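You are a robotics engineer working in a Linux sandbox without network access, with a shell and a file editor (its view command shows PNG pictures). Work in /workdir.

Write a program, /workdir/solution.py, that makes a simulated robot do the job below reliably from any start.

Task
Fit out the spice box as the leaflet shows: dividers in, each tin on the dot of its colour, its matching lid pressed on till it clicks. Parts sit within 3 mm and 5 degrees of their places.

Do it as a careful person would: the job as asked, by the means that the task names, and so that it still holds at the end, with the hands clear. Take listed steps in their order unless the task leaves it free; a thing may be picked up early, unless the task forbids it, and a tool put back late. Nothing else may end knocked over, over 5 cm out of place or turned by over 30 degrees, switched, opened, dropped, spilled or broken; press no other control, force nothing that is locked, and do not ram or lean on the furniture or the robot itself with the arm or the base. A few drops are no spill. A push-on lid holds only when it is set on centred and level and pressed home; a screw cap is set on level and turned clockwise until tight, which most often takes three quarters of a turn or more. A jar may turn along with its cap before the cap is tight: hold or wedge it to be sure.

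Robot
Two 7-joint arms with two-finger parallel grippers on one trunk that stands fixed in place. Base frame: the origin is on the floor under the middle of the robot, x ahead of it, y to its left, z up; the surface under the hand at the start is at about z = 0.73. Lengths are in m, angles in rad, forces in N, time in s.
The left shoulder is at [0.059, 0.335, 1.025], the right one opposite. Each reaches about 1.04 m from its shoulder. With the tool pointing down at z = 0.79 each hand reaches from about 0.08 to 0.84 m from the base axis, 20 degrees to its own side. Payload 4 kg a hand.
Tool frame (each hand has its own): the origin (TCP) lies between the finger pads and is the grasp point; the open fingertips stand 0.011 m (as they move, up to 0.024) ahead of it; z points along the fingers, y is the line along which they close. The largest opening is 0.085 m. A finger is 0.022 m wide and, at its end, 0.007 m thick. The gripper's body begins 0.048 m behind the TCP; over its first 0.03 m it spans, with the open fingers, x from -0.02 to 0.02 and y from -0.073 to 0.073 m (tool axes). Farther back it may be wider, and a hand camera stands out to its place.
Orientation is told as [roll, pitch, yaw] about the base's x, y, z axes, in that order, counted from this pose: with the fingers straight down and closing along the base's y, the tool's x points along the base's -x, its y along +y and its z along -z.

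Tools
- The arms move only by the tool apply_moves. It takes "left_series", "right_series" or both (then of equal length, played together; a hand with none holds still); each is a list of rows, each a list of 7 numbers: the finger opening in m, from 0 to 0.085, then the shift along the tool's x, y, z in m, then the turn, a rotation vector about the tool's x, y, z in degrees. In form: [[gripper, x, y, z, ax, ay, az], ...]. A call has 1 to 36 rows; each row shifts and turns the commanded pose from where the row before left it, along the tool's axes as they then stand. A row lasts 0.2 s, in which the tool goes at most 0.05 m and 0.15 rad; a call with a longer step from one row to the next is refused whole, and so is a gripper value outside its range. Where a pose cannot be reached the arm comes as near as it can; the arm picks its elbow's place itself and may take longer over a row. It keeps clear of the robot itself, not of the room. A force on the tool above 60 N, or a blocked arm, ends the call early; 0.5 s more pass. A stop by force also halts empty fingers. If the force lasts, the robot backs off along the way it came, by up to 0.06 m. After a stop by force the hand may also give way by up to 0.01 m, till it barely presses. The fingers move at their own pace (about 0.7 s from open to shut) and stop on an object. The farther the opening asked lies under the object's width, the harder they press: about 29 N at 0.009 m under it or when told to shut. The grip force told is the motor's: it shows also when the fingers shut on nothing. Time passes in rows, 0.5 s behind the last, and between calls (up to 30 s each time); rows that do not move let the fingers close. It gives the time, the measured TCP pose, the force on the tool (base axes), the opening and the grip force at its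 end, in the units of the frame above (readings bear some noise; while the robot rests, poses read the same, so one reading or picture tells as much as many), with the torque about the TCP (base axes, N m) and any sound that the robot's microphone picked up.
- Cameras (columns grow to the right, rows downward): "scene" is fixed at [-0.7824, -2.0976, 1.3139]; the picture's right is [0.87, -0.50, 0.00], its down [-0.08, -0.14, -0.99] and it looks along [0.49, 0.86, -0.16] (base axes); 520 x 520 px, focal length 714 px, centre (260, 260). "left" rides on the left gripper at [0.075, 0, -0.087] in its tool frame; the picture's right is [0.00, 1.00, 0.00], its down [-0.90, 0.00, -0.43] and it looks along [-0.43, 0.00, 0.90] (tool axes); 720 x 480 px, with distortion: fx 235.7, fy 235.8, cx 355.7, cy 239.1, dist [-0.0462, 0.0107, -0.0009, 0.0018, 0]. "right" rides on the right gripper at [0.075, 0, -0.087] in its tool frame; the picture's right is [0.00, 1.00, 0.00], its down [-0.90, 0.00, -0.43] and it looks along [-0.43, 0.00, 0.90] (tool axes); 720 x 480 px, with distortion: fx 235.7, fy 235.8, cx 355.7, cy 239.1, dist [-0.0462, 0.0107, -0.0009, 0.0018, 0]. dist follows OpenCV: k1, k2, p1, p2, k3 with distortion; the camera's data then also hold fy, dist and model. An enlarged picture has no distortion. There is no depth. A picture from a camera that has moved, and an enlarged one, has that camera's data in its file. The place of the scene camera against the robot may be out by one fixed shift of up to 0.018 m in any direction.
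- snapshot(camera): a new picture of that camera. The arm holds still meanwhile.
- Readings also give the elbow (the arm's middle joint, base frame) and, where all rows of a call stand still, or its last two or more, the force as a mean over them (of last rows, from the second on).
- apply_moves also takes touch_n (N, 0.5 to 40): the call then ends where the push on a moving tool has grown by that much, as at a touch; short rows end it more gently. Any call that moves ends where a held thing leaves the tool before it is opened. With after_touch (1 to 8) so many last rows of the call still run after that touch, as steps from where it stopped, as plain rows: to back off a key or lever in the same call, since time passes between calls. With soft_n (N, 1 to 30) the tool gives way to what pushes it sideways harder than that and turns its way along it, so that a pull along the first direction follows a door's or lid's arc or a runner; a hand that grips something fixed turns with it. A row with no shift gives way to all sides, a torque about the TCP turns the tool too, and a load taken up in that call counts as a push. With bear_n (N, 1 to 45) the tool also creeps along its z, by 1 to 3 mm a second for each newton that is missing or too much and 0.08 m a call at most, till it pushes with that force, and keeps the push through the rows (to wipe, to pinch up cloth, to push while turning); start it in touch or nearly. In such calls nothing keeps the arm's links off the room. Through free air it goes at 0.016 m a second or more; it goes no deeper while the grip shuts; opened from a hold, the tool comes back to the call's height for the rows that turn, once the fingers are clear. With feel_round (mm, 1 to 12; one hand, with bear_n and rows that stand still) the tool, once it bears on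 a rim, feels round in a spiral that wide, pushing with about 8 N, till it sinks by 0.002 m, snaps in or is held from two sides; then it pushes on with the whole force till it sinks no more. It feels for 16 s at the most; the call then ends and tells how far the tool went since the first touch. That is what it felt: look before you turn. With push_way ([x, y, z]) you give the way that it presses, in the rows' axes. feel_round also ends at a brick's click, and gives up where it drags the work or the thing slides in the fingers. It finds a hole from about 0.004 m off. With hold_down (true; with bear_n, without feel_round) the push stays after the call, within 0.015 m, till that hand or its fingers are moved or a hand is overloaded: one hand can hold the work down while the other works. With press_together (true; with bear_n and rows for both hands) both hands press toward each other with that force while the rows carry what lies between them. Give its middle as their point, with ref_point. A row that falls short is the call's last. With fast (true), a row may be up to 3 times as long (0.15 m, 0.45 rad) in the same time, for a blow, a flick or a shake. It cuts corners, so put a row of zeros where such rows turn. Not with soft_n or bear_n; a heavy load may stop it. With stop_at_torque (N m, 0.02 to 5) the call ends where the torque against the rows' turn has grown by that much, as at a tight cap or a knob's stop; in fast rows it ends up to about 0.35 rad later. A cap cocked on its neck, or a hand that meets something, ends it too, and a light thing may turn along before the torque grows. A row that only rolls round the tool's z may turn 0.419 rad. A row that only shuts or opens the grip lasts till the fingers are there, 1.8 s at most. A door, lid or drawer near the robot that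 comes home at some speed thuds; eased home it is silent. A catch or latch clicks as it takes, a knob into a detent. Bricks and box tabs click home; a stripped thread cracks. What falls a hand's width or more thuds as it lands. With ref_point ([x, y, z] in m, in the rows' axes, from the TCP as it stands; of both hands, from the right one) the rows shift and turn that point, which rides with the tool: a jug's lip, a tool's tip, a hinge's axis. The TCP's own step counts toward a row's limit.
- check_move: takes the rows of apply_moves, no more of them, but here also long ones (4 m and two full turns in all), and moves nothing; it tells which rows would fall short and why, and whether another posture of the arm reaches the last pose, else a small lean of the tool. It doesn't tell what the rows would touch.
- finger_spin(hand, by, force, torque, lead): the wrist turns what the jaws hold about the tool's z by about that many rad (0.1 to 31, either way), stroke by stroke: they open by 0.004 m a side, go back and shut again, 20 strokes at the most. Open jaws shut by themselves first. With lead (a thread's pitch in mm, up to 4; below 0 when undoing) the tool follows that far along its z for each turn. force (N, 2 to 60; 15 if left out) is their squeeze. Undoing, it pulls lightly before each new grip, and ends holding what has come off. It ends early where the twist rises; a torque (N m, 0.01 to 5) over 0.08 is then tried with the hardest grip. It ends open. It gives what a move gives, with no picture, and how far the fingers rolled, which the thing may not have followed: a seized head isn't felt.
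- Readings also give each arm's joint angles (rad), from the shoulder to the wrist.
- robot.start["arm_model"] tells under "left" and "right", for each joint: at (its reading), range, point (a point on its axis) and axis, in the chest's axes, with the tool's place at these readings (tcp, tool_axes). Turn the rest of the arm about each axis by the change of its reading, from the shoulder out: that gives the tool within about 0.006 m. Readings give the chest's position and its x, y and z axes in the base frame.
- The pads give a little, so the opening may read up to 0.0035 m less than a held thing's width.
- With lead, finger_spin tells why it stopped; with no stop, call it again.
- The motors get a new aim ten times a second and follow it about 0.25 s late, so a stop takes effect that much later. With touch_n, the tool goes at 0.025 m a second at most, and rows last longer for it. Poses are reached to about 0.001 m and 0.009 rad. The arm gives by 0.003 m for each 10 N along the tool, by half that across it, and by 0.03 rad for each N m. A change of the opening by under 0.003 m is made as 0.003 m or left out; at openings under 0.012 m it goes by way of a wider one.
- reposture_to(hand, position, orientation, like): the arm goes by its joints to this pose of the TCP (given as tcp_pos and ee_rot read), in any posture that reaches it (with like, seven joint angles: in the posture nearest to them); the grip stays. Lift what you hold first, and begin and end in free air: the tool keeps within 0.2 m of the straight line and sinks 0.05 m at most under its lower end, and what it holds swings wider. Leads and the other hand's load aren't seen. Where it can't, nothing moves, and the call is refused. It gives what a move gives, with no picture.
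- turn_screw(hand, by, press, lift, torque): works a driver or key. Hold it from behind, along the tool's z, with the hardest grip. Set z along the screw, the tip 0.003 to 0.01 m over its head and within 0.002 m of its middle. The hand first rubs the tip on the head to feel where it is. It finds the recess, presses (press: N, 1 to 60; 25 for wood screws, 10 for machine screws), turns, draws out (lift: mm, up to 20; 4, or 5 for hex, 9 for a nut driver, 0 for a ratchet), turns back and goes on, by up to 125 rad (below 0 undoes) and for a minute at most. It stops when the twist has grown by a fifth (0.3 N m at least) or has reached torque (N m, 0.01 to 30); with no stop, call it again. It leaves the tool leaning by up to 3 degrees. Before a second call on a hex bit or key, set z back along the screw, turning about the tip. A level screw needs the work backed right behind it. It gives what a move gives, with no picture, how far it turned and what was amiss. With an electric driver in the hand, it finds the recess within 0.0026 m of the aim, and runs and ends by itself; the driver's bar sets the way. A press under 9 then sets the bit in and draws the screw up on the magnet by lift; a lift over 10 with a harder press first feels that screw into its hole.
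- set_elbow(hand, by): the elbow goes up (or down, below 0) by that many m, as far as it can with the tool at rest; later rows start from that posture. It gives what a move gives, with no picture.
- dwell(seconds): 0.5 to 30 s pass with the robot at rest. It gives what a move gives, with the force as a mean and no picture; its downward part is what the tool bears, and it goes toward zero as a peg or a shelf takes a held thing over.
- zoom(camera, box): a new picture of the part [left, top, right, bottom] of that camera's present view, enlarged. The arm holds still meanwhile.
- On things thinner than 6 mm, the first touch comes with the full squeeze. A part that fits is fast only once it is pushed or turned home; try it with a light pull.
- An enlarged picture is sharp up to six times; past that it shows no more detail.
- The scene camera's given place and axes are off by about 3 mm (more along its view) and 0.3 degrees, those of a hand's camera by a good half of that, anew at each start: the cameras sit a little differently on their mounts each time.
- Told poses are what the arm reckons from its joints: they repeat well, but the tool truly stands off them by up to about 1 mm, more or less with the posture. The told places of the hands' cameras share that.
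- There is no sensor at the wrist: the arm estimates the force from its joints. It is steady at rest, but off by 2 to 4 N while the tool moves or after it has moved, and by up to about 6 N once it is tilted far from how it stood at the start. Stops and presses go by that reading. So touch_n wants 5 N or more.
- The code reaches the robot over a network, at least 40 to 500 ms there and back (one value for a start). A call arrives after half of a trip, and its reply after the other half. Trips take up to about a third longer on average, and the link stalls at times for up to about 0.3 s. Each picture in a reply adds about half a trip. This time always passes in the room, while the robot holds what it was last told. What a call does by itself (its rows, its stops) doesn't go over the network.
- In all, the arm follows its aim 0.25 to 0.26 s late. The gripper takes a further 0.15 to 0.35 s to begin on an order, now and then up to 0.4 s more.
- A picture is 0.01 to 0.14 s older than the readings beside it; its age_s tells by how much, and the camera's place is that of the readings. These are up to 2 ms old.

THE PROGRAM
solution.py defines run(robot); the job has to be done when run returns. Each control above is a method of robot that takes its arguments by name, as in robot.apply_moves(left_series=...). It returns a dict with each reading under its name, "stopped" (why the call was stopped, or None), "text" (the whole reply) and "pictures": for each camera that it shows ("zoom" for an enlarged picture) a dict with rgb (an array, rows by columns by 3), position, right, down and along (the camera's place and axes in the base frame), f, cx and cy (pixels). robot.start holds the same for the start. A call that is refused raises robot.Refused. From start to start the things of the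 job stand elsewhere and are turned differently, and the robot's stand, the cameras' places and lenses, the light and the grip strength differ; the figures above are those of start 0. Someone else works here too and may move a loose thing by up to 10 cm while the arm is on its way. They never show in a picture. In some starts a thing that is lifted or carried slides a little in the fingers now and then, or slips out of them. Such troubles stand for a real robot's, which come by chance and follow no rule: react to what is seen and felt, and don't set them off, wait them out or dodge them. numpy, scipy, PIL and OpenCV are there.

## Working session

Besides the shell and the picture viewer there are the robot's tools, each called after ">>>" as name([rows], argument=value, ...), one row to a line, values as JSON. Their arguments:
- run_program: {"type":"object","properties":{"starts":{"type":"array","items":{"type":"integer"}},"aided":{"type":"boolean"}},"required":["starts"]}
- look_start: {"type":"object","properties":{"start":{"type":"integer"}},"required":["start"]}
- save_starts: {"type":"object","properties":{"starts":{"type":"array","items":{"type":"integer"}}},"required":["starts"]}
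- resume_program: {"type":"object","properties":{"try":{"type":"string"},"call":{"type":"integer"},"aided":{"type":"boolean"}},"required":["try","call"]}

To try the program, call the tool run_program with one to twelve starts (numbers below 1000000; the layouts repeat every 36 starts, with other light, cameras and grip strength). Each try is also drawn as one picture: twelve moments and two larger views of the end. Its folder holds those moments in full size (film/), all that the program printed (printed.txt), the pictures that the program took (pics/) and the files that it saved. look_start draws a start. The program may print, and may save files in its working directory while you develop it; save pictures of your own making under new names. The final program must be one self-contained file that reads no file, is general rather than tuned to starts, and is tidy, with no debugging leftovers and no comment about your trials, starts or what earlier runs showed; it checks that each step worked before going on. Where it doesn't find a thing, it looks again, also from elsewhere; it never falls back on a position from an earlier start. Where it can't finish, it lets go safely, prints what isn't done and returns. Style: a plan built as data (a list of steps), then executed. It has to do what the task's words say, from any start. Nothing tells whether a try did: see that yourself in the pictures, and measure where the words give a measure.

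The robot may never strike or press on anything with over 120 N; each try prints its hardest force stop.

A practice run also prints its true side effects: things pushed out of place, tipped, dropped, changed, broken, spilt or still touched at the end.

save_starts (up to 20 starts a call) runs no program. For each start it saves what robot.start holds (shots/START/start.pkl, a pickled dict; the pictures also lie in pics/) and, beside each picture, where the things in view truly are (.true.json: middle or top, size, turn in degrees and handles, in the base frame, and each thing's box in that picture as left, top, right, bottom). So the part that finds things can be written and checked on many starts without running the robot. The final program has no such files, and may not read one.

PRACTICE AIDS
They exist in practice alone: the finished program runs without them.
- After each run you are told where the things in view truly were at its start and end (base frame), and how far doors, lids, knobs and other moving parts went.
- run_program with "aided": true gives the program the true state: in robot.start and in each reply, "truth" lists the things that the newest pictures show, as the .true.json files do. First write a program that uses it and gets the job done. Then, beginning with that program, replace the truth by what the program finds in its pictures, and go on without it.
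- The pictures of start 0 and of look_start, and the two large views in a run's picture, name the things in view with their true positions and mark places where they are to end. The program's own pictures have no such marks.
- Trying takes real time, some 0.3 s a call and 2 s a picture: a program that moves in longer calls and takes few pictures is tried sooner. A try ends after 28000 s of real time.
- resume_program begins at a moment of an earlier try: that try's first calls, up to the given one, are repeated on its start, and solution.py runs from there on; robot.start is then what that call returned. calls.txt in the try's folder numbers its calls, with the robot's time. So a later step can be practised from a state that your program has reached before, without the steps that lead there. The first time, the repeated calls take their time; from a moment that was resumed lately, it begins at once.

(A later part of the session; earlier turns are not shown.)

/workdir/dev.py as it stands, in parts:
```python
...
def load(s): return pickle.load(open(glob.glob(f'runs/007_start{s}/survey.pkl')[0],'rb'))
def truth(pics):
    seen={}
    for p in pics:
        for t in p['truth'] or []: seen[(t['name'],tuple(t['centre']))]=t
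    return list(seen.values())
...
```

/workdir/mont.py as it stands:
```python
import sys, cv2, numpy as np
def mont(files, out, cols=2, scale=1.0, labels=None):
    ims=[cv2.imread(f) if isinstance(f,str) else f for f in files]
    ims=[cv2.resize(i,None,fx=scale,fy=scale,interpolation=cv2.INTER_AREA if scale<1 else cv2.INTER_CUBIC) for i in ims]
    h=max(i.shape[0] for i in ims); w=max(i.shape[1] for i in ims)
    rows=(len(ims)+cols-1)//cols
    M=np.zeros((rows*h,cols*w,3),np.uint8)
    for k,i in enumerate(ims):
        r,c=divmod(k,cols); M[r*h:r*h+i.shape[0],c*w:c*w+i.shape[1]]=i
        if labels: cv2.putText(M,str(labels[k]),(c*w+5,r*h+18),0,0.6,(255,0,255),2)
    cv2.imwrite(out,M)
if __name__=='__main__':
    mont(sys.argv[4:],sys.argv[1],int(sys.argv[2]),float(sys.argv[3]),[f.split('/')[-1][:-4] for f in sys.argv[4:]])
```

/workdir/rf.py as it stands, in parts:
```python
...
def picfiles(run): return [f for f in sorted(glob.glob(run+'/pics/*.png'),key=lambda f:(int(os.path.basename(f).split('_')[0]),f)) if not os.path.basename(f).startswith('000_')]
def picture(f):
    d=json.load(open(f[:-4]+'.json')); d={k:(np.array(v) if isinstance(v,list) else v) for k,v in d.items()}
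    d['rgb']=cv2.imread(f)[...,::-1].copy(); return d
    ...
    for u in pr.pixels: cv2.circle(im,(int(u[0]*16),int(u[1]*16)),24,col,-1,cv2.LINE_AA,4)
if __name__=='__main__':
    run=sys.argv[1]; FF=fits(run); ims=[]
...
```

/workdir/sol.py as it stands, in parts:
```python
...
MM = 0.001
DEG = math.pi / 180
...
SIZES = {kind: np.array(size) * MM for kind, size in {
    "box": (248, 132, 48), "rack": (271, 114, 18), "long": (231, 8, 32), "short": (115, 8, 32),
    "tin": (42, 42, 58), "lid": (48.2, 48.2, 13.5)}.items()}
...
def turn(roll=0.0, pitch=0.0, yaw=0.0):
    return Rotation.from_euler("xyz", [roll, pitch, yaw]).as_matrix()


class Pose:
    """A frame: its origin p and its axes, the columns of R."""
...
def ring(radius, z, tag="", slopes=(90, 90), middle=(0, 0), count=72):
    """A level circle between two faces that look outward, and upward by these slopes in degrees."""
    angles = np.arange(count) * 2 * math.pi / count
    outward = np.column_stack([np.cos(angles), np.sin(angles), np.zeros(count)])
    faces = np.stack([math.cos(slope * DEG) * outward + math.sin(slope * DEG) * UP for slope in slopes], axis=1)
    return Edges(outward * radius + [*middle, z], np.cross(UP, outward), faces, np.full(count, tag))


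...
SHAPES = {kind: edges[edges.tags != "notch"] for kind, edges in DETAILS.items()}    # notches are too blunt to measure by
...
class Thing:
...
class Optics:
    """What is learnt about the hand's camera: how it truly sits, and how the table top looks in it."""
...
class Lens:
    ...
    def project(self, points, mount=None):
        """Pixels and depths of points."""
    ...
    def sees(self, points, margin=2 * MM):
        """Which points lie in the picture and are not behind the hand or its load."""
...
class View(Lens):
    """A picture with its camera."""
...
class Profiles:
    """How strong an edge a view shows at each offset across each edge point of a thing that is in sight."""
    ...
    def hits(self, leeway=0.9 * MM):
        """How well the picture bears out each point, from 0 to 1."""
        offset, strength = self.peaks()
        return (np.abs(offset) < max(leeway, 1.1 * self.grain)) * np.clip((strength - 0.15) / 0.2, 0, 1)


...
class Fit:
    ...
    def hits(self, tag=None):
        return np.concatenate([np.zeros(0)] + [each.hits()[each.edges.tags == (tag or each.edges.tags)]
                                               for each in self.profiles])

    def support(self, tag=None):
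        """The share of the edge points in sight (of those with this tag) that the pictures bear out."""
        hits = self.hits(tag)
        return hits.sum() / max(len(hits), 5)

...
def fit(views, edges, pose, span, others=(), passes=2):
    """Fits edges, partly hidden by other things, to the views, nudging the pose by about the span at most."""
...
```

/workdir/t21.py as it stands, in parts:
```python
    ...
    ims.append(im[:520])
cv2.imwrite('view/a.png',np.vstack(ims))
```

>>> run_program(starts=[23,27,28,9,10,12], aided=true)

```text
start 23: the program ran to its end; ended at 623 s after 336 calls; force stops 0; side effects: none; picture: runs/025_start23/film.png
truly, at the start (base frame, m): spice box middle [0.565, 0.334, 0.754], turned -92.0 degrees; long divider middle [0.681, 0.35, 0.754], turned -90.0 degrees; short divider middle [0.565, 0.513, 0.746], turned -10.0 degrees; short divider middle [0.716, 0.202, 0.746], turned -173.0 degrees; short divider middle [0.8, 0.05, 0.746], turned -135.0 degrees; red tin middle [0.456, 0.539, 0.759], turned -64.0 degrees; yellow tin middle [0.431, 0.613, 0.759], turned 3.0 degrees; green tin middle [0.559, 0.585, 0.759], turned 66.0 degrees; blue tin middle [0.649, 0.64, 0.759], turned -34.0 degrees; orange tin middle [0.725, 0.536, 0.759], turned 157.0 degrees; black tin middle [0.448, 0.433, 0.759], turned 6.0 degrees; white tin middle [0.626, 0.811, 0.759], turned 142.0 degrees; purple tin middle [0.58, 0.716, 0.759], turned 64.0 degrees; red lid middle [0.414, -0.028, 0.737], turned -7.0 degrees; yellow lid middle [0.737, 0.139, 0.737], turned -91.0 degrees; green lid middle [0.657, 0.085, 0.737], turned 43.0 degrees
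truly, at the end (base frame, m): spice box middle [0.565, 0.334, 0.754], turned -92.0 degrees; short divider middle [0.546, 0.516, 0.734], turned -18.0 degrees; red tin middle [0.456, 0.539, 0.759], turned -64.0 degrees; yellow tin middle [0.535, 0.411, 0.781], turned -1.0 degrees; black tin middle [0.448, 0.433, 0.759], turned 6.0 degrees; red lid middle [0.414, -0.028, 0.737], turned -7.0 degrees; blue lid middle [0.395, 0.304, 0.737], turned 6.0 degrees; orange lid middle [0.486, 0.141, 0.737], turned -173.0 degrees; purple lid middle [0.517, 0.181, 0.737], turned 172.0 degrees; noodle press base middle [0.568, -0.47, 0.818], turned -90.0 degrees; noodle bowl middle [0.531, -0.255, 0.744], turned -90.0 degrees

start 27: the program ran to its end; ended at 563 s after 337 calls; force stops 0; side effects: none; picture: runs/025_start27/film.png
truly, at the start (base frame, m): spice box middle [0.568, 0.286, 0.754], turned -92.0 degrees; long divider middle [0.681, 0.3, 0.754], turned -90.0 degrees; short divider middle [0.721, 0.374, 0.754], turned -90.0 degrees; short divider middle [0.721, 0.226, 0.754], turned -90.0 degrees; short divider middle [0.761, 0.3, 0.754], turned -90.0 degrees; red tin middle [0.405, 0.62, 0.759], turned -74.0 degrees; yellow tin middle [0.716, 0.65, 0.759], turned -60.0 degrees; green tin middle [0.622, 0.571, 0.759], turned 59.0 degrees; blue tin middle [0.491, 0.529, 0.759], turned -120.0 degrees; orange tin middle [0.637, 0.774, 0.759], turned -31.0 degrees; black tin middle [0.449, 0.402, 0.759], turned -116.0 degrees; white tin middle [0.605, 0.66, 0.759], turned 68.0 degrees; purple tin middle [0.817, 0.591, 0.759], turned 16.0 degrees; red lid middle [0.658, -0.027, 0.737], turned 3.0 degrees; yellow lid middle [0.36, 0.067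, 0.737], turned -86.0 degrees; green lid middle [0.632, 0.109, 0.737], turned 49.0 degrees
truly, at the end (base frame, m): spice box middle [0.568, 0.286, 0.754], turned -92.0 degrees; long divider middle [0.593, 0.289, 0.767], turned -86.0 degrees; short divider middle [0.698, 0.368, 0.769], turned -94.0 degrees; short divider middle [0.708, 0.274, 0.752], turned -64.0 degrees; short divider middle [0.635, 0.515, 0.734], turned -177.0 degrees; red tin middle [0.405, 0.62, 0.759], turned -74.0 degrees; yellow tin middle [0.584, 0.463, 0.751], turned 162.0 degrees; green tin middle [0.674, 0.574, 0.751], turned 132.0 degrees; blue tin middle [0.543, 0.236, 0.767], turned 24.0 degrees; orange tin middle [0.637, 0.774, 0.759], turned -31.0 degrees; black tin middle [0.449, 0.402, 0.759], turned -116.0 degrees; white tin middle [0.605, 0.66, 0.759], turned 68.0 degrees; red lid middle [0.658, -0.027, 0.737], turned 3.0 degrees; yellow lid middle [0.36, 0.067, 0.737], turned -86.0 degrees; green lid middle [0.632, 0.109, 0.737], turned 49.0 degrees; blue lid middle [0.381, 0.303, 0.737], turned 21.0 degrees

start 28: the program ran to its end; ended at 580 s after 350 calls; force stops 0; side effects: none; picture: runs/025_start28/film.png
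truly, at the start (base frame, m): spice box middle [0.554, 0.299, 0.754], turned -92.0 degrees; long divider middle [0.671, 0.281, 0.754], turned -89.0 degrees; short divider middle [0.771, 0.608, 0.746], turned -96.0 degrees; short divider middle [0.712, 0.207, 0.754], turned -89.0 degrees; short divider middle [0.751, 0.281, 0.754], turned -89.0 degrees; red tin middle [0.41, 0.322, 0.759], turned -126.0 degrees; yellow tin middle [0.584, 0.548, 0.759], turned -110.0 degrees; green tin middle [0.598, 0.476, 0.759], turned 11.0 degrees; blue tin middle [0.552, 0.671, 0.759], turned -174.0 degrees; orange tin middle [0.354, 0.413, 0.759], turned 26.0 degrees; black tin middle [0.389, 0.636, 0.759], turned 28.0 degrees; white tin middle [0.676, 0.533, 0.759], turned -175.0 degrees; purple tin middle [0.659, 0.698, 0.759], turned -11.0 degrees; red lid middle [0.426, 0.084, 0.737], turned 90.0 degrees; yellow lid middle [0.709, 0.084, 0.737], turned 66.0 degrees; green lid middle [0.516, -0.01, 0.737], turned -73.0 degrees
truly, at the end (base frame, m): spice box middle [0.554, 0.299, 0.754], turned -92.0 degrees; long divider middle [0.632, 0.295, 0.746], turned -89.0 degrees; short divider middle [0.771, 0.608, 0.746], turned -96.0 degrees; short divider middle [0.561, 0.3, 0.767], turned -18.0 degrees; short divider middle [0.534, 0.266, 0.77], turned -14.0 degrees; red tin middle [0.41, 0.322, 0.759], turned -126.0 degrees; yellow tin middle [0.615, 0.479, 0.751], turned -121.0 degrees; green tin middle [0.537, 0.37, 0.767], turned 125.0 degrees; blue tin middle [0.637, 0.614, 0.751], turned 47.0 degrees; orange tin middle [0.354, 0.413, 0.759], turned 26.0 degrees; black tin middle [0.389, 0.636, 0.759], turned 28.0 degrees; white tin middle [0.678, 0.533, 0.759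], turned -173.0 degrees; purple tin middle [0.659, 0.698, 0.759], turned -11.0 degrees; red lid middle [0.426, 0.084, 0.737], turned 90.0 degrees; yellow lid middle [0.71, 0.084, 0.737], turned 66.0 degrees; green lid middle [0.516, -0.01, 0.737], turned -73.0 degrees

start 9: the program ran to its end; ended at 1342 s after 760 calls; force stops 0; side effects: none; picture: runs/025_start9/film.png
truly, at the start (base frame, m): spice box middle [0.561, 0.4, 0.754], turned -90.0 degrees; long divider middle [0.681, 0.4, 0.754], turned -90.0 degrees; short divider middle [0.721, 0.474, 0.754], turned -90.0 degrees; short divider middle [0.613, 0.6, 0.746], turned -115.0 degrees; short divider middle [0.653, 0.464, 0.746], turned 87.0 degrees; red tin middle [0.652, 0.728, 0.759], turned -126.0 degrees; yellow tin middle [0.453, 0.853, 0.759], turned -160.0 degrees; green tin middle [0.429, 0.492, 0.759], turned 93.0 degrees; blue tin middle [0.556, 0.71, 0.759], turned -133.0 degrees; orange tin middle [0.453, 0.762, 0.759], turned -71.0 degrees; black tin middle [0.76, 0.733, 0.759], turned 18.0 degrees; white tin middle [0.449, 0.655, 0.759], turned 175.0 degrees; purple tin middle [0.706, 0.61, 0.759], turned 32.0 degrees; red lid middle [0.531, 0.024, 0.737], turned 78.0 degrees; yellow lid middle [0.597, 0.177, 0.737], turned -61.0 degrees; green lid middle [0.421, 0.354, 0.737], turned -146.0 degrees
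truly, at the end (base frame, m): spice box middle [0.561, 0.4, 0.754], turned -90.0 degrees; long divider middle [0.561, 0.4, 0.762], turned -90.0 degrees; short divider middle [0.561, 0.4, 0.762], turned -180.0 degrees; short divider middle [0.561, 0.458, 0.762], turned -180.0 degrees; short divider middle [0.653, 0.464, 0.746], turned 87.0 degrees; red tin middle [0.613, 0.663, 0.759], turned -162.0 degrees; yellow tin middle [0.59, 0.428, 0.775], turned -175.0 degrees; green tin middle [0.59, 0.372, 0.775], turned 108.0 degrees; blue tin middle [0.59, 0.313, 0.775], turned -148.0 degrees; orange tin middle [0.545, 0.562, 0.751], turned 3.0 degrees; white tin middle [0.47, 0.543, 0.751], turned -137.0 degrees; purple tin middle [0.588, 0.49, 0.788], turned -10.0 degrees; green lid middle [0.421, 0.354, 0.737], turned -146.0 degrees; orange lid middle [0.482, 0.341, 0.754], turned 89.0 degrees; white lid middle [0.531, 0.328, 0.753], turned 105.0 degrees; noodle press base middle [0.568, -0.42, 0.818], turned -90.0 degrees
short divider: there is no room to grip the short divider
short divider: there is no room to grip the short divider
short divider: there is no room to grip the short divider
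short divider: there is no room to grip the short divider
short divider: there is no room to grip the short divider
short divider: there is no room to grip the short divider
short divider: there is no room to grip the short divider
short divider: there is no room to grip the short divider
short divider: there is no room to grip the short divider
short divider: there is no room to grip the short divider

start 10: the program ran to its end; ended at 781 s after 515 calls; force stops 0; side effects: none; picture: runs/025_start10/film.png
truly, at the start (base frame, m): spice box middle [0.459, 0.229, 0.754], turned -8.0 degrees; long divider middle [0.647, 0.281, 0.754], turned -89.0 degrees; short divider middle [0.619, 0.509, 0.746], turned 49.0 degrees; short divider middle [0.533, 0.34, 0.746], turned 178.0 degrees; short divider middle [0.823, 0.558, 0.746], turned -13.0 degrees; red tin middle [0.525, 0.65, 0.759], turned -132.0 degrees; yellow tin middle [0.601, 0.623, 0.759], turned 133.0 degrees; green tin middle [0.536, 0.501, 0.759], turned -105.0 degrees; blue tin middle [0.553, 0.759, 0.759], turned 0.0 degrees; orange tin middle [0.73, 0.471, 0.759], turned -120.0 degrees; black tin middle [0.305, 0.555, 0.759], turned -22.0 degrees; white tin middle [0.724, 0.663, 0.759], turned -162.0 degrees; purple tin middle [0.422, 0.387, 0.759], turned 37.0 degrees; red lid middle [0.536, 0.073, 0.737], turned 56.0 degrees; yellow lid middle [0.524, -0.009, 0.737], turned -151.0 degrees; green lid middle [0.375, 0.06, 0.737], turned -22.0 degrees
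truly, at the end (base frame, m): spice box middle [0.459, 0.229, 0.754], turned -8.0 degrees; long divider middle [0.459, 0.229, 0.762], turned -8.0 degrees; short divider middle [0.402, 0.238, 0.762], turned 82.0 degrees; red tin middle [0.378, 0.466, 0.751], turned -35.0 degrees; yellow tin middle [0.433, 0.258, 0.775], turned 111.0 degrees; blue tin middle [0.551, 0.246, 0.775], turned -38.0 degrees; black tin middle [0.33, 0.389, 0.759], turned 52.0 degrees; red lid middle [0.536, 0.067, 0.737], turned 53.0 degrees; yellow lid middle [0.524, -0.009, 0.737], turned -151.0 degrees; blue lid middle [0.533, 0.419, 0.737], turned -179.0 degrees; orange lid middle [0.656, 0.009, 0.737], turned 167.0 degrees; black lid middle [0.46, 0.004, 0.737], turned -171.0 degrees; white lid middle [0.51, 0.116, 0.737], turned 1.0 degrees; purple lid middle [0.661, -0.005, 0.747], turned -120.0 degrees; noodle bowl middle [0.531, -0.305, 0.744], turned -90.0 degrees; noodle press base middle [0.568, -0.52, 0.818], turned -90.0 degrees

start 12: the program ran to its end; ended at 1112 s after 875 calls; force stops 0; side effects: none; picture: runs/025_start12/film.png
truly, at the start (base frame, m): spice box middle [0.553, 0.319, 0.754], turned -84.0 degrees; long divider middle [0.681, 0.3, 0.754], turned -90.0 degrees; short divider middle [0.658, 0.715, 0.746], turned 88.0 degrees; short divider middle [0.415, 0.273, 0.746], turned 127.0 degrees; short divider middle [0.761, 0.3, 0.754], turned -90.0 degrees; red tin middle [0.382, 0.473, 0.759], turned 115.0 degrees; yellow tin middle [0.622, 0.519, 0.759], turned 132.0 degrees; green tin middle [0.518, 0.659, 0.759], turned -124.0 degrees; blue tin middle [0.429, 0.597, 0.759], turned 169.0 degrees; orange tin middle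 [0.602, 0.742, 0.759], turned -87.0 degrees; black tin middle [0.761, 0.636, 0.759], turned 52.0 degrees; white tin middle [0.653, 0.602, 0.759], turned -139.0 degrees; purple tin middle [0.704, 0.49, 0.759], turned 125.0 degrees; red lid middle [0.569, 0.126, 0.737], turned 143.0 degrees; yellow lid middle [0.776, 0.017, 0.737], turned -37.0 degrees; green lid middle [0.43, 0.01, 0.737], turned 2.0 degrees
truly, at the end (base frame, m): spice box middle [0.552, 0.319, 0.754], turned -84.0 degrees; long divider middle [0.552, 0.319, 0.762], turned -84.0 degrees; short divider middle [0.552, 0.319, 0.762], turned 7.0 degrees; short divider middle [0.546, 0.377, 0.762], turned -174.0 degrees; short divider middle [0.558, 0.261, 0.762], turned 6.0 degrees; red tin middle [0.573, 0.41, 0.775], turned 135.0 degrees; yellow tin middle [0.578, 0.351, 0.775], turned 80.0 degrees; green tin middle [0.586, 0.293, 0.775], turned 179.0 degrees; blue tin middle [0.591, 0.235, 0.775], turned 145.0 degrees; orange tin middle [0.515, 0.403, 0.775], turned -99.0 degrees; black tin middle [0.521, 0.345, 0.775], turned 74.0 degrees; white tin middle [0.528, 0.287, 0.775], turned 153.0 degrees; purple tin middle [0.535, 0.23, 0.775], turned 84.0 degrees; red lid middle [0.566, 0.381, 0.802], turned -176.0 degrees; yellow lid middle [0.665, 0.478, 0.737], turned 132.0 degrees; green lid middle [0.586, 0.293, 0.801], turned 9.0 degrees
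short divider: the short divider does not go into its place
short divider: the short divider has slid in the fingers
green tin: stopped in row 2 (left hand): the held thing left the tool; the commanded pose is now the measured one
yellow tin: the yellow tin does not stay on its dot
orange tin: stopped in row 2 (left hand): the held thing left the tool; the commanded pose is now the measured one
```

```bash
cd /workdir && cat > dc.py <<'E'
from rf import *
def cases(runs):
    out=[]
    for run in runs:
        T=dict(pickle.load(open(run+'/truth.pkl','rb'))); files=picfiles(run)
        for i,c in enumerate(pickle.load(open(run+'/cases.pkl','rb'))):
            c.update(run=run,i=i,files=[files[p] for p in c['pics']],name=f'{run[-2:]}.{i}')
            if c['kind']!='survey':
                name=f"{c['colour']} {c['kind']}" if c['colour'] else c['kind']+' divider'
                known=[t[1] for t in c['things'] if t[0]==c['kind'] and t[3]==c['colour']]+[o['true']['centre'] for o in out if o['run']==run and o['kind']==c['kind']=='short' and o.get('true')]
                cand=[t for p in c['pics'] for t in T.get(p,[]) if t['name']==name and all(np.linalg.norm(np.subtract(t['centre'],k))>.006 for k in known)]
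                c['true']=cand[-1] if cand else None
            out.append(c)
    return out
def views(c):
    o=Optics(Pose(*c['mount']),c['table']); return [View(picture(f),.085,o) for f in c['files']]
def things(c): return [Thing(k,Pose(p,R),col) for k,p,R,col in c['things']]
if __name__=='__main__':
    C=[c for c in cases(sorted(glob.glob(sys.argv[1]))) if c['kind']!='survey']; ims=[]
    for c in C:
        t=c['true']; print(c['name'],c['colour'],c['kind'],len(c['pics']),t and (t['centre'],t['tilt'],f"off {np.linalg.norm((t['centre']-c['spot'])[:2])*1000:.0f}"))
        p=np.array(t['centre'] if t else c['spot']); v=views(c)[0]; u=v.project(p)[0]
        s=(150 if c['kind']=='long' else 90 if t else 150)/.25*v.data['f']/1000/110
        im=cv2.warpAffine(v.data['rgb'][...,::-1],np.array([[1/s,0,110-u[0]/s],[0,1/s,110-u[1]/s]]),(220,220),flags=cv2.INTER_AREA); ims.append(im)
    mont(ims,'view/a.png',9,1.0,[c['name'] for c in C])
E
python3 dc.py 'runs/025_*'
```

```text
10.0 red tin 3 ([0.378, 0.466, 0.751], 90, 'off 175')
10.1 purple tin 3 ([0.478, 0.198, 0.787], 48, 'off 79')
10.2 white tin 3 ([0.541, 0.187, 0.775], 180, 'off 113')
10.3 black tin 3 ([0.33, 0.389, 0.759], 180, 'off 224')
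10.4 orange tin 3 ([0.559, 0.325, 0.751], 90, 'off 241')
10.5 purple lid 3 None
10.6 white lid 3 None
10.7 black lid 4 None
12.0 yellow lid 3 ([0.665, 0.478, 0.737], 180, 'off 146')
12.1 red lid 3 ([0.566, 0.381, 0.802], 90, 'off 69')
12.2 purple lid 3 None
12.3 white lid 3 None
12.4 black lid 3 None
12.5 orange lid 3 None
23.0  long 3 ([0.651, 0.355, 0.743], 50, 'off 18')
23.1  short 3 ([0.546, 0.516, 0.734], 90, 'off 20')
23.2  short 3 ([0.748, 0.103, 0.734], 90, 'off 97')
23.3  short 3 ([0.722, 0.197, 0.734], 90, 'off 47')
23.4 blue tin 3 ([0.58, 0.299, 0.767], 90, 'off 21')
23.5 green tin 3 ([0.585, 0.406, 0.767], 90, 'off 72')
23.6 yellow tin 3 ([0.535, 0.411, 0.781], 72, 'off 64')
23.7 purple lid 3 None
23.8 white lid 4 None
23.9 black lid 4 None
27.0  long 3 ([0.558, 0.292, 0.778], 8, 'off 36')
27.1  short 3 ([0.707, 0.274, 0.752], 90, 'off 38')
27.2  short 3 ([0.698, 0.368, 0.769], 5, 'off 63')
27.3 blue tin 3 ([0.543, 0.236, 0.767], 90, 'off 48')
27.4 green tin 3 ([0.673, 0.575, 0.751], 90, 'off 55')
27.5 yellow tin 3 ([0.584, 0.463, 0.751], 90, 'off 64')
27.6 purple lid 3 None
27.7 white lid 3 None
27.8 black lid 3 None
27.9 orange lid 3 None
28.0  long 3 ([0.632, 0.295, 0.746], 0, 'off 37')
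28.1  short 3 ([0.575, 0.326, 0.77], 83, 'off 50')
28.2  short 3 ([0.531, 0.275, 0.782], 22, 'off 46')
28.3 blue tin 3 ([0.637, 0.614, 0.751], 90, 'off 100')
28.4 green tin 3 ([0.537, 0.37, 0.767], 90, 'off 64')
28.5 yellow tin 3 ([0.615, 0.479, 0.751], 90, 'off 78')
28.6 purple lid 3 None
28.7 white lid 3 None
28.8 black lid 3 None
28.9 orange lid 3 None
t9.0 red tin 3 ([0.613, 0.663, 0.759], 0, 'off 51')
t9.1 purple tin 3 ([0.588, 0.49, 0.788], 55, 'off 124')
t9.2 white tin 3 ([0.47, 0.543, 0.751], 90, 'off 110')
t9.3 orange tin 3 ([0.545, 0.562, 0.751], 90, 'off 95')
t9.4 purple lid 3 None
t9.5 white lid 3 None
t9.6 orange lid 3 None
```

View /workdir/view/a.png

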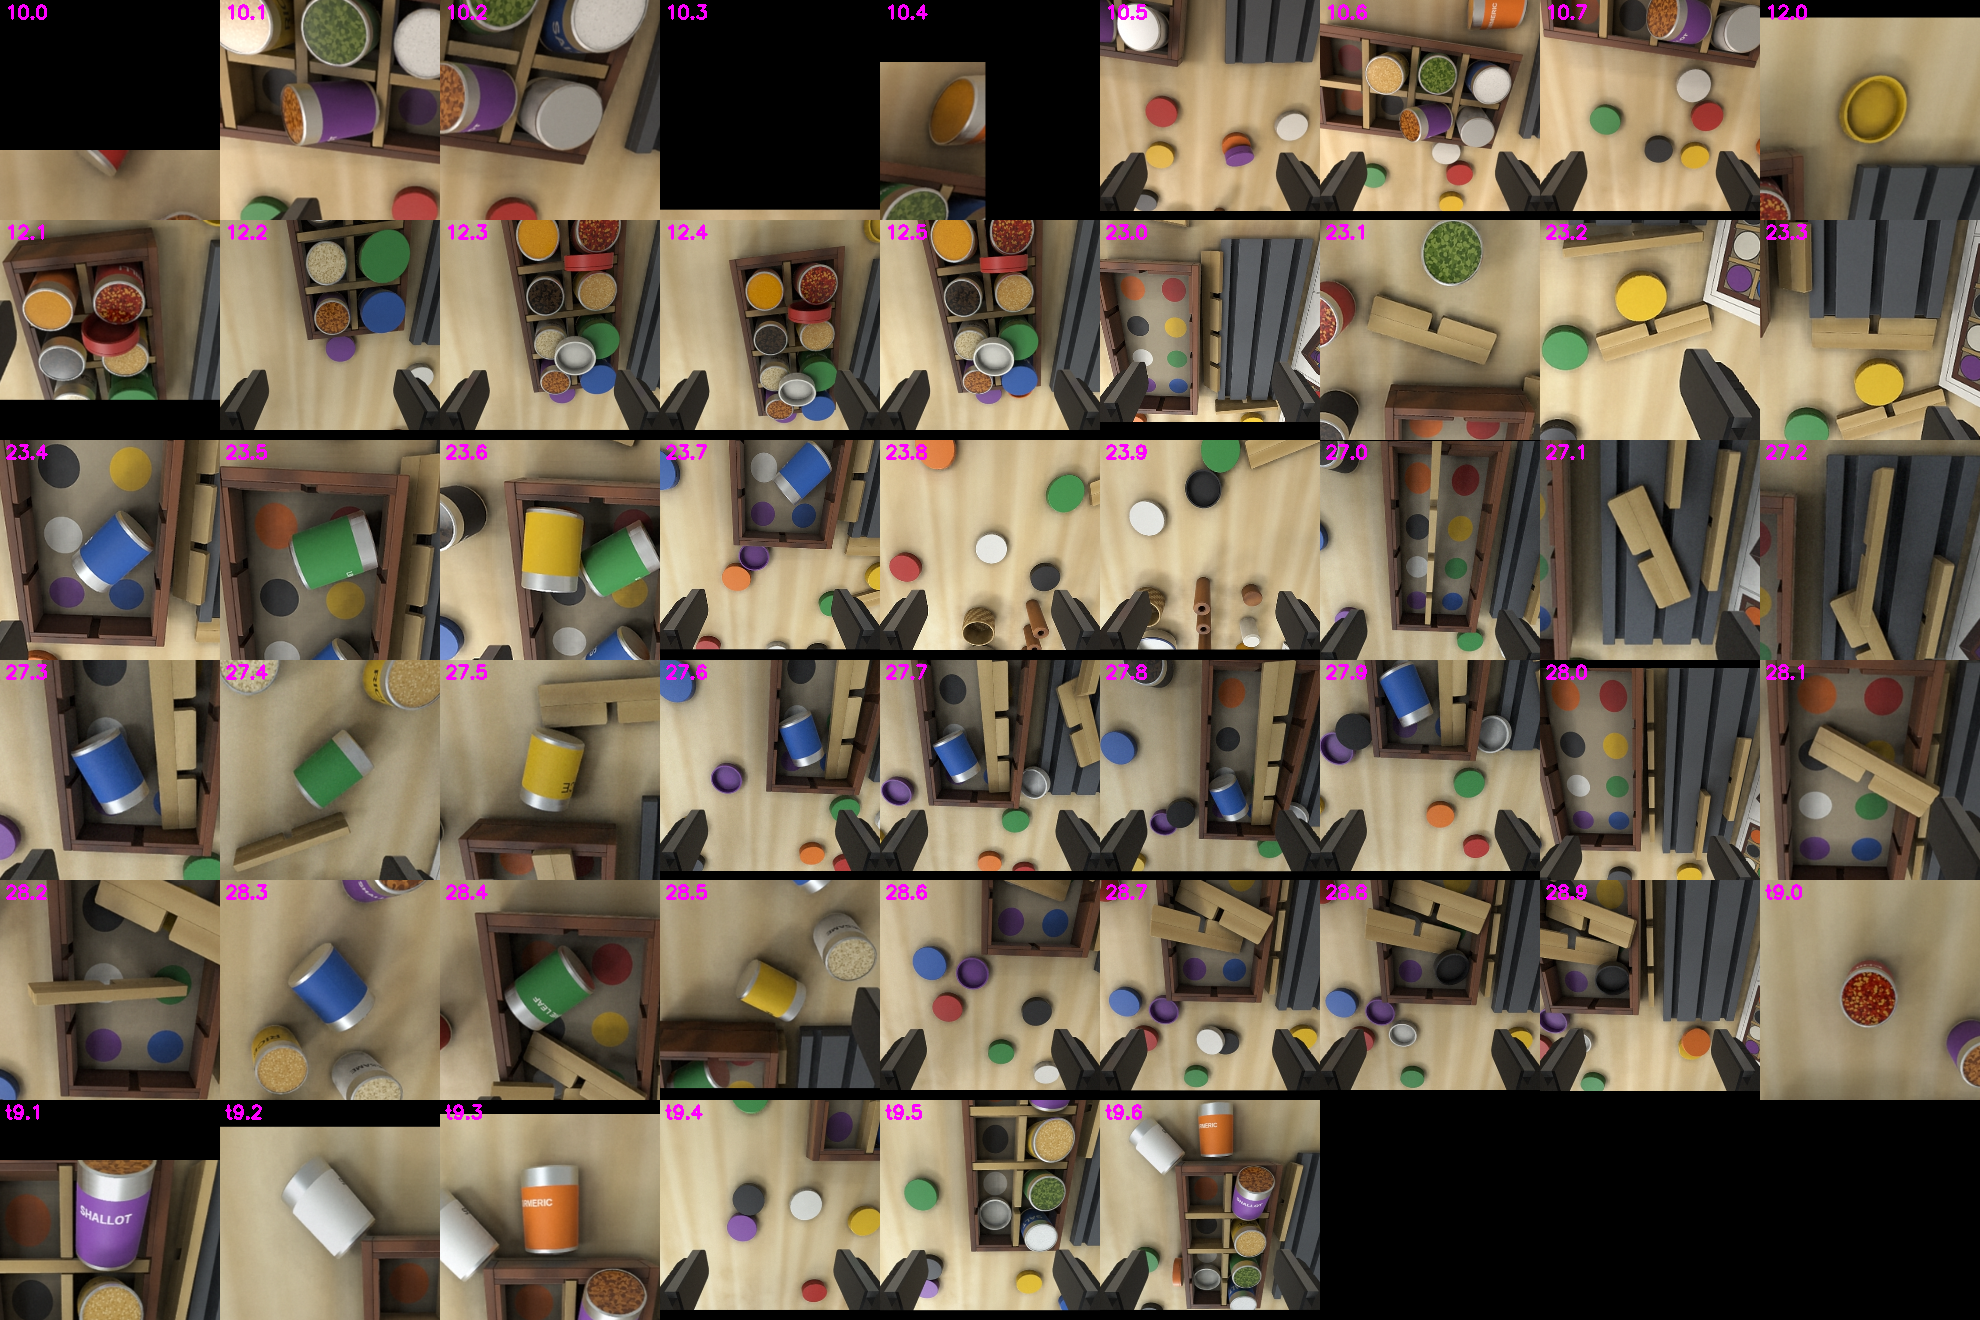

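```bash
cd /workdir && cat > t24.py <<'E'
from dc import *
C={c['name']:c for c in cases(sorted(glob.glob('runs/025_*')))}
ims=[]
def crop(v,p,E,pose,size=.04):
    u,d=v.project(p); s=size/d*v.data['f']/240
    M=np.array([[1/s,0,240-u[0]/s],[0,1/s,240-u[1]/s]])
    im=cv2.warpAffine(v.data['rgb'][...,::-1],M,(480,480),flags=cv2.INTER_CUBIC)
    pr=Profiles(v,E,pose,MM)
    for q in pr.pixels[::2]@M[:,:2].T+M[:,2]: cv2.circle(im,(int(q[0]*16),int(q[1]*16)),20,(255,0,255),-1,cv2.LINE_AA,4)
    return im
r,_,top=SIZES['lid']/2
LID=SHAPES['lid']+ring(21.3*MM,-top,'inside',(-90,-90))+ring(21.3*MM,top-3.1*MM,'floor',(180,180))
TIN=SHAPES['tin']+ring(21*MM,-29*MM,'foot',(0,-90))
for n,E,R in (('12.0',LID,turn(math.pi)),('10.2',TIN,turn(math.pi)),('27.5',TIN,None),('t9.3',TIN,None)):
    c=C[n]; V=views(c); p=np.array(c['true']['centre'])
    Rs=[R] if R is not None else [turn(0,math.pi/2,y*DEG) for y in range(0,360,20)]
    f=max((fit(V,E,Pose(p,R),(2*MM,2*MM,2*MM,12*DEG,12*DEG,0)) for R in Rs),key=lambda f:(f.hits()-.45).sum())
    print(n,(f.pose.p-p)*1000,f.pose.tilt/DEG,{t:round(f.support(t),2) for t in set(E.tags)})
    for v in [v for v in V if v.sees(p)][:2]: ims.append(crop(v,p,E,f.pose))
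mont(ims,'view/a.png',4,1.0)
E
python3 t24.py
```

```text
12.0 [0.84 0.01 0.86] 176.89319177430846 {np.str_('foot'): np.float64(0.93), np.str_('floor'): np.float64(0.14), np.str_('seam'): np.float64(0.73), np.str_('inside'): np.float64(0.8), np.str_('top'): np.float64(0.73)}
10.2 [ 1.78  0.54 -0.31] 177.95379907469575 {np.str_('foot'): np.float64(0.74), np.str_('label'): np.float64(0.56), np.str_('top'): np.float64(0.43)}
27.5 [ 0.69 -0.3  -0.78] 89.72582844606985 {np.str_('foot'): np.float64(0.81), np.str_('label'): np.float64(0.92), np.str_('top'): np.float64(0.78)}
t9.3 [ 0.06 -0.05  0.34] 91.1207323759639 {np.str_('foot'): np.float64(0.53), np.str_('label'): np.float64(0.96), np.str_('top'): np.float64(0.94)}
```

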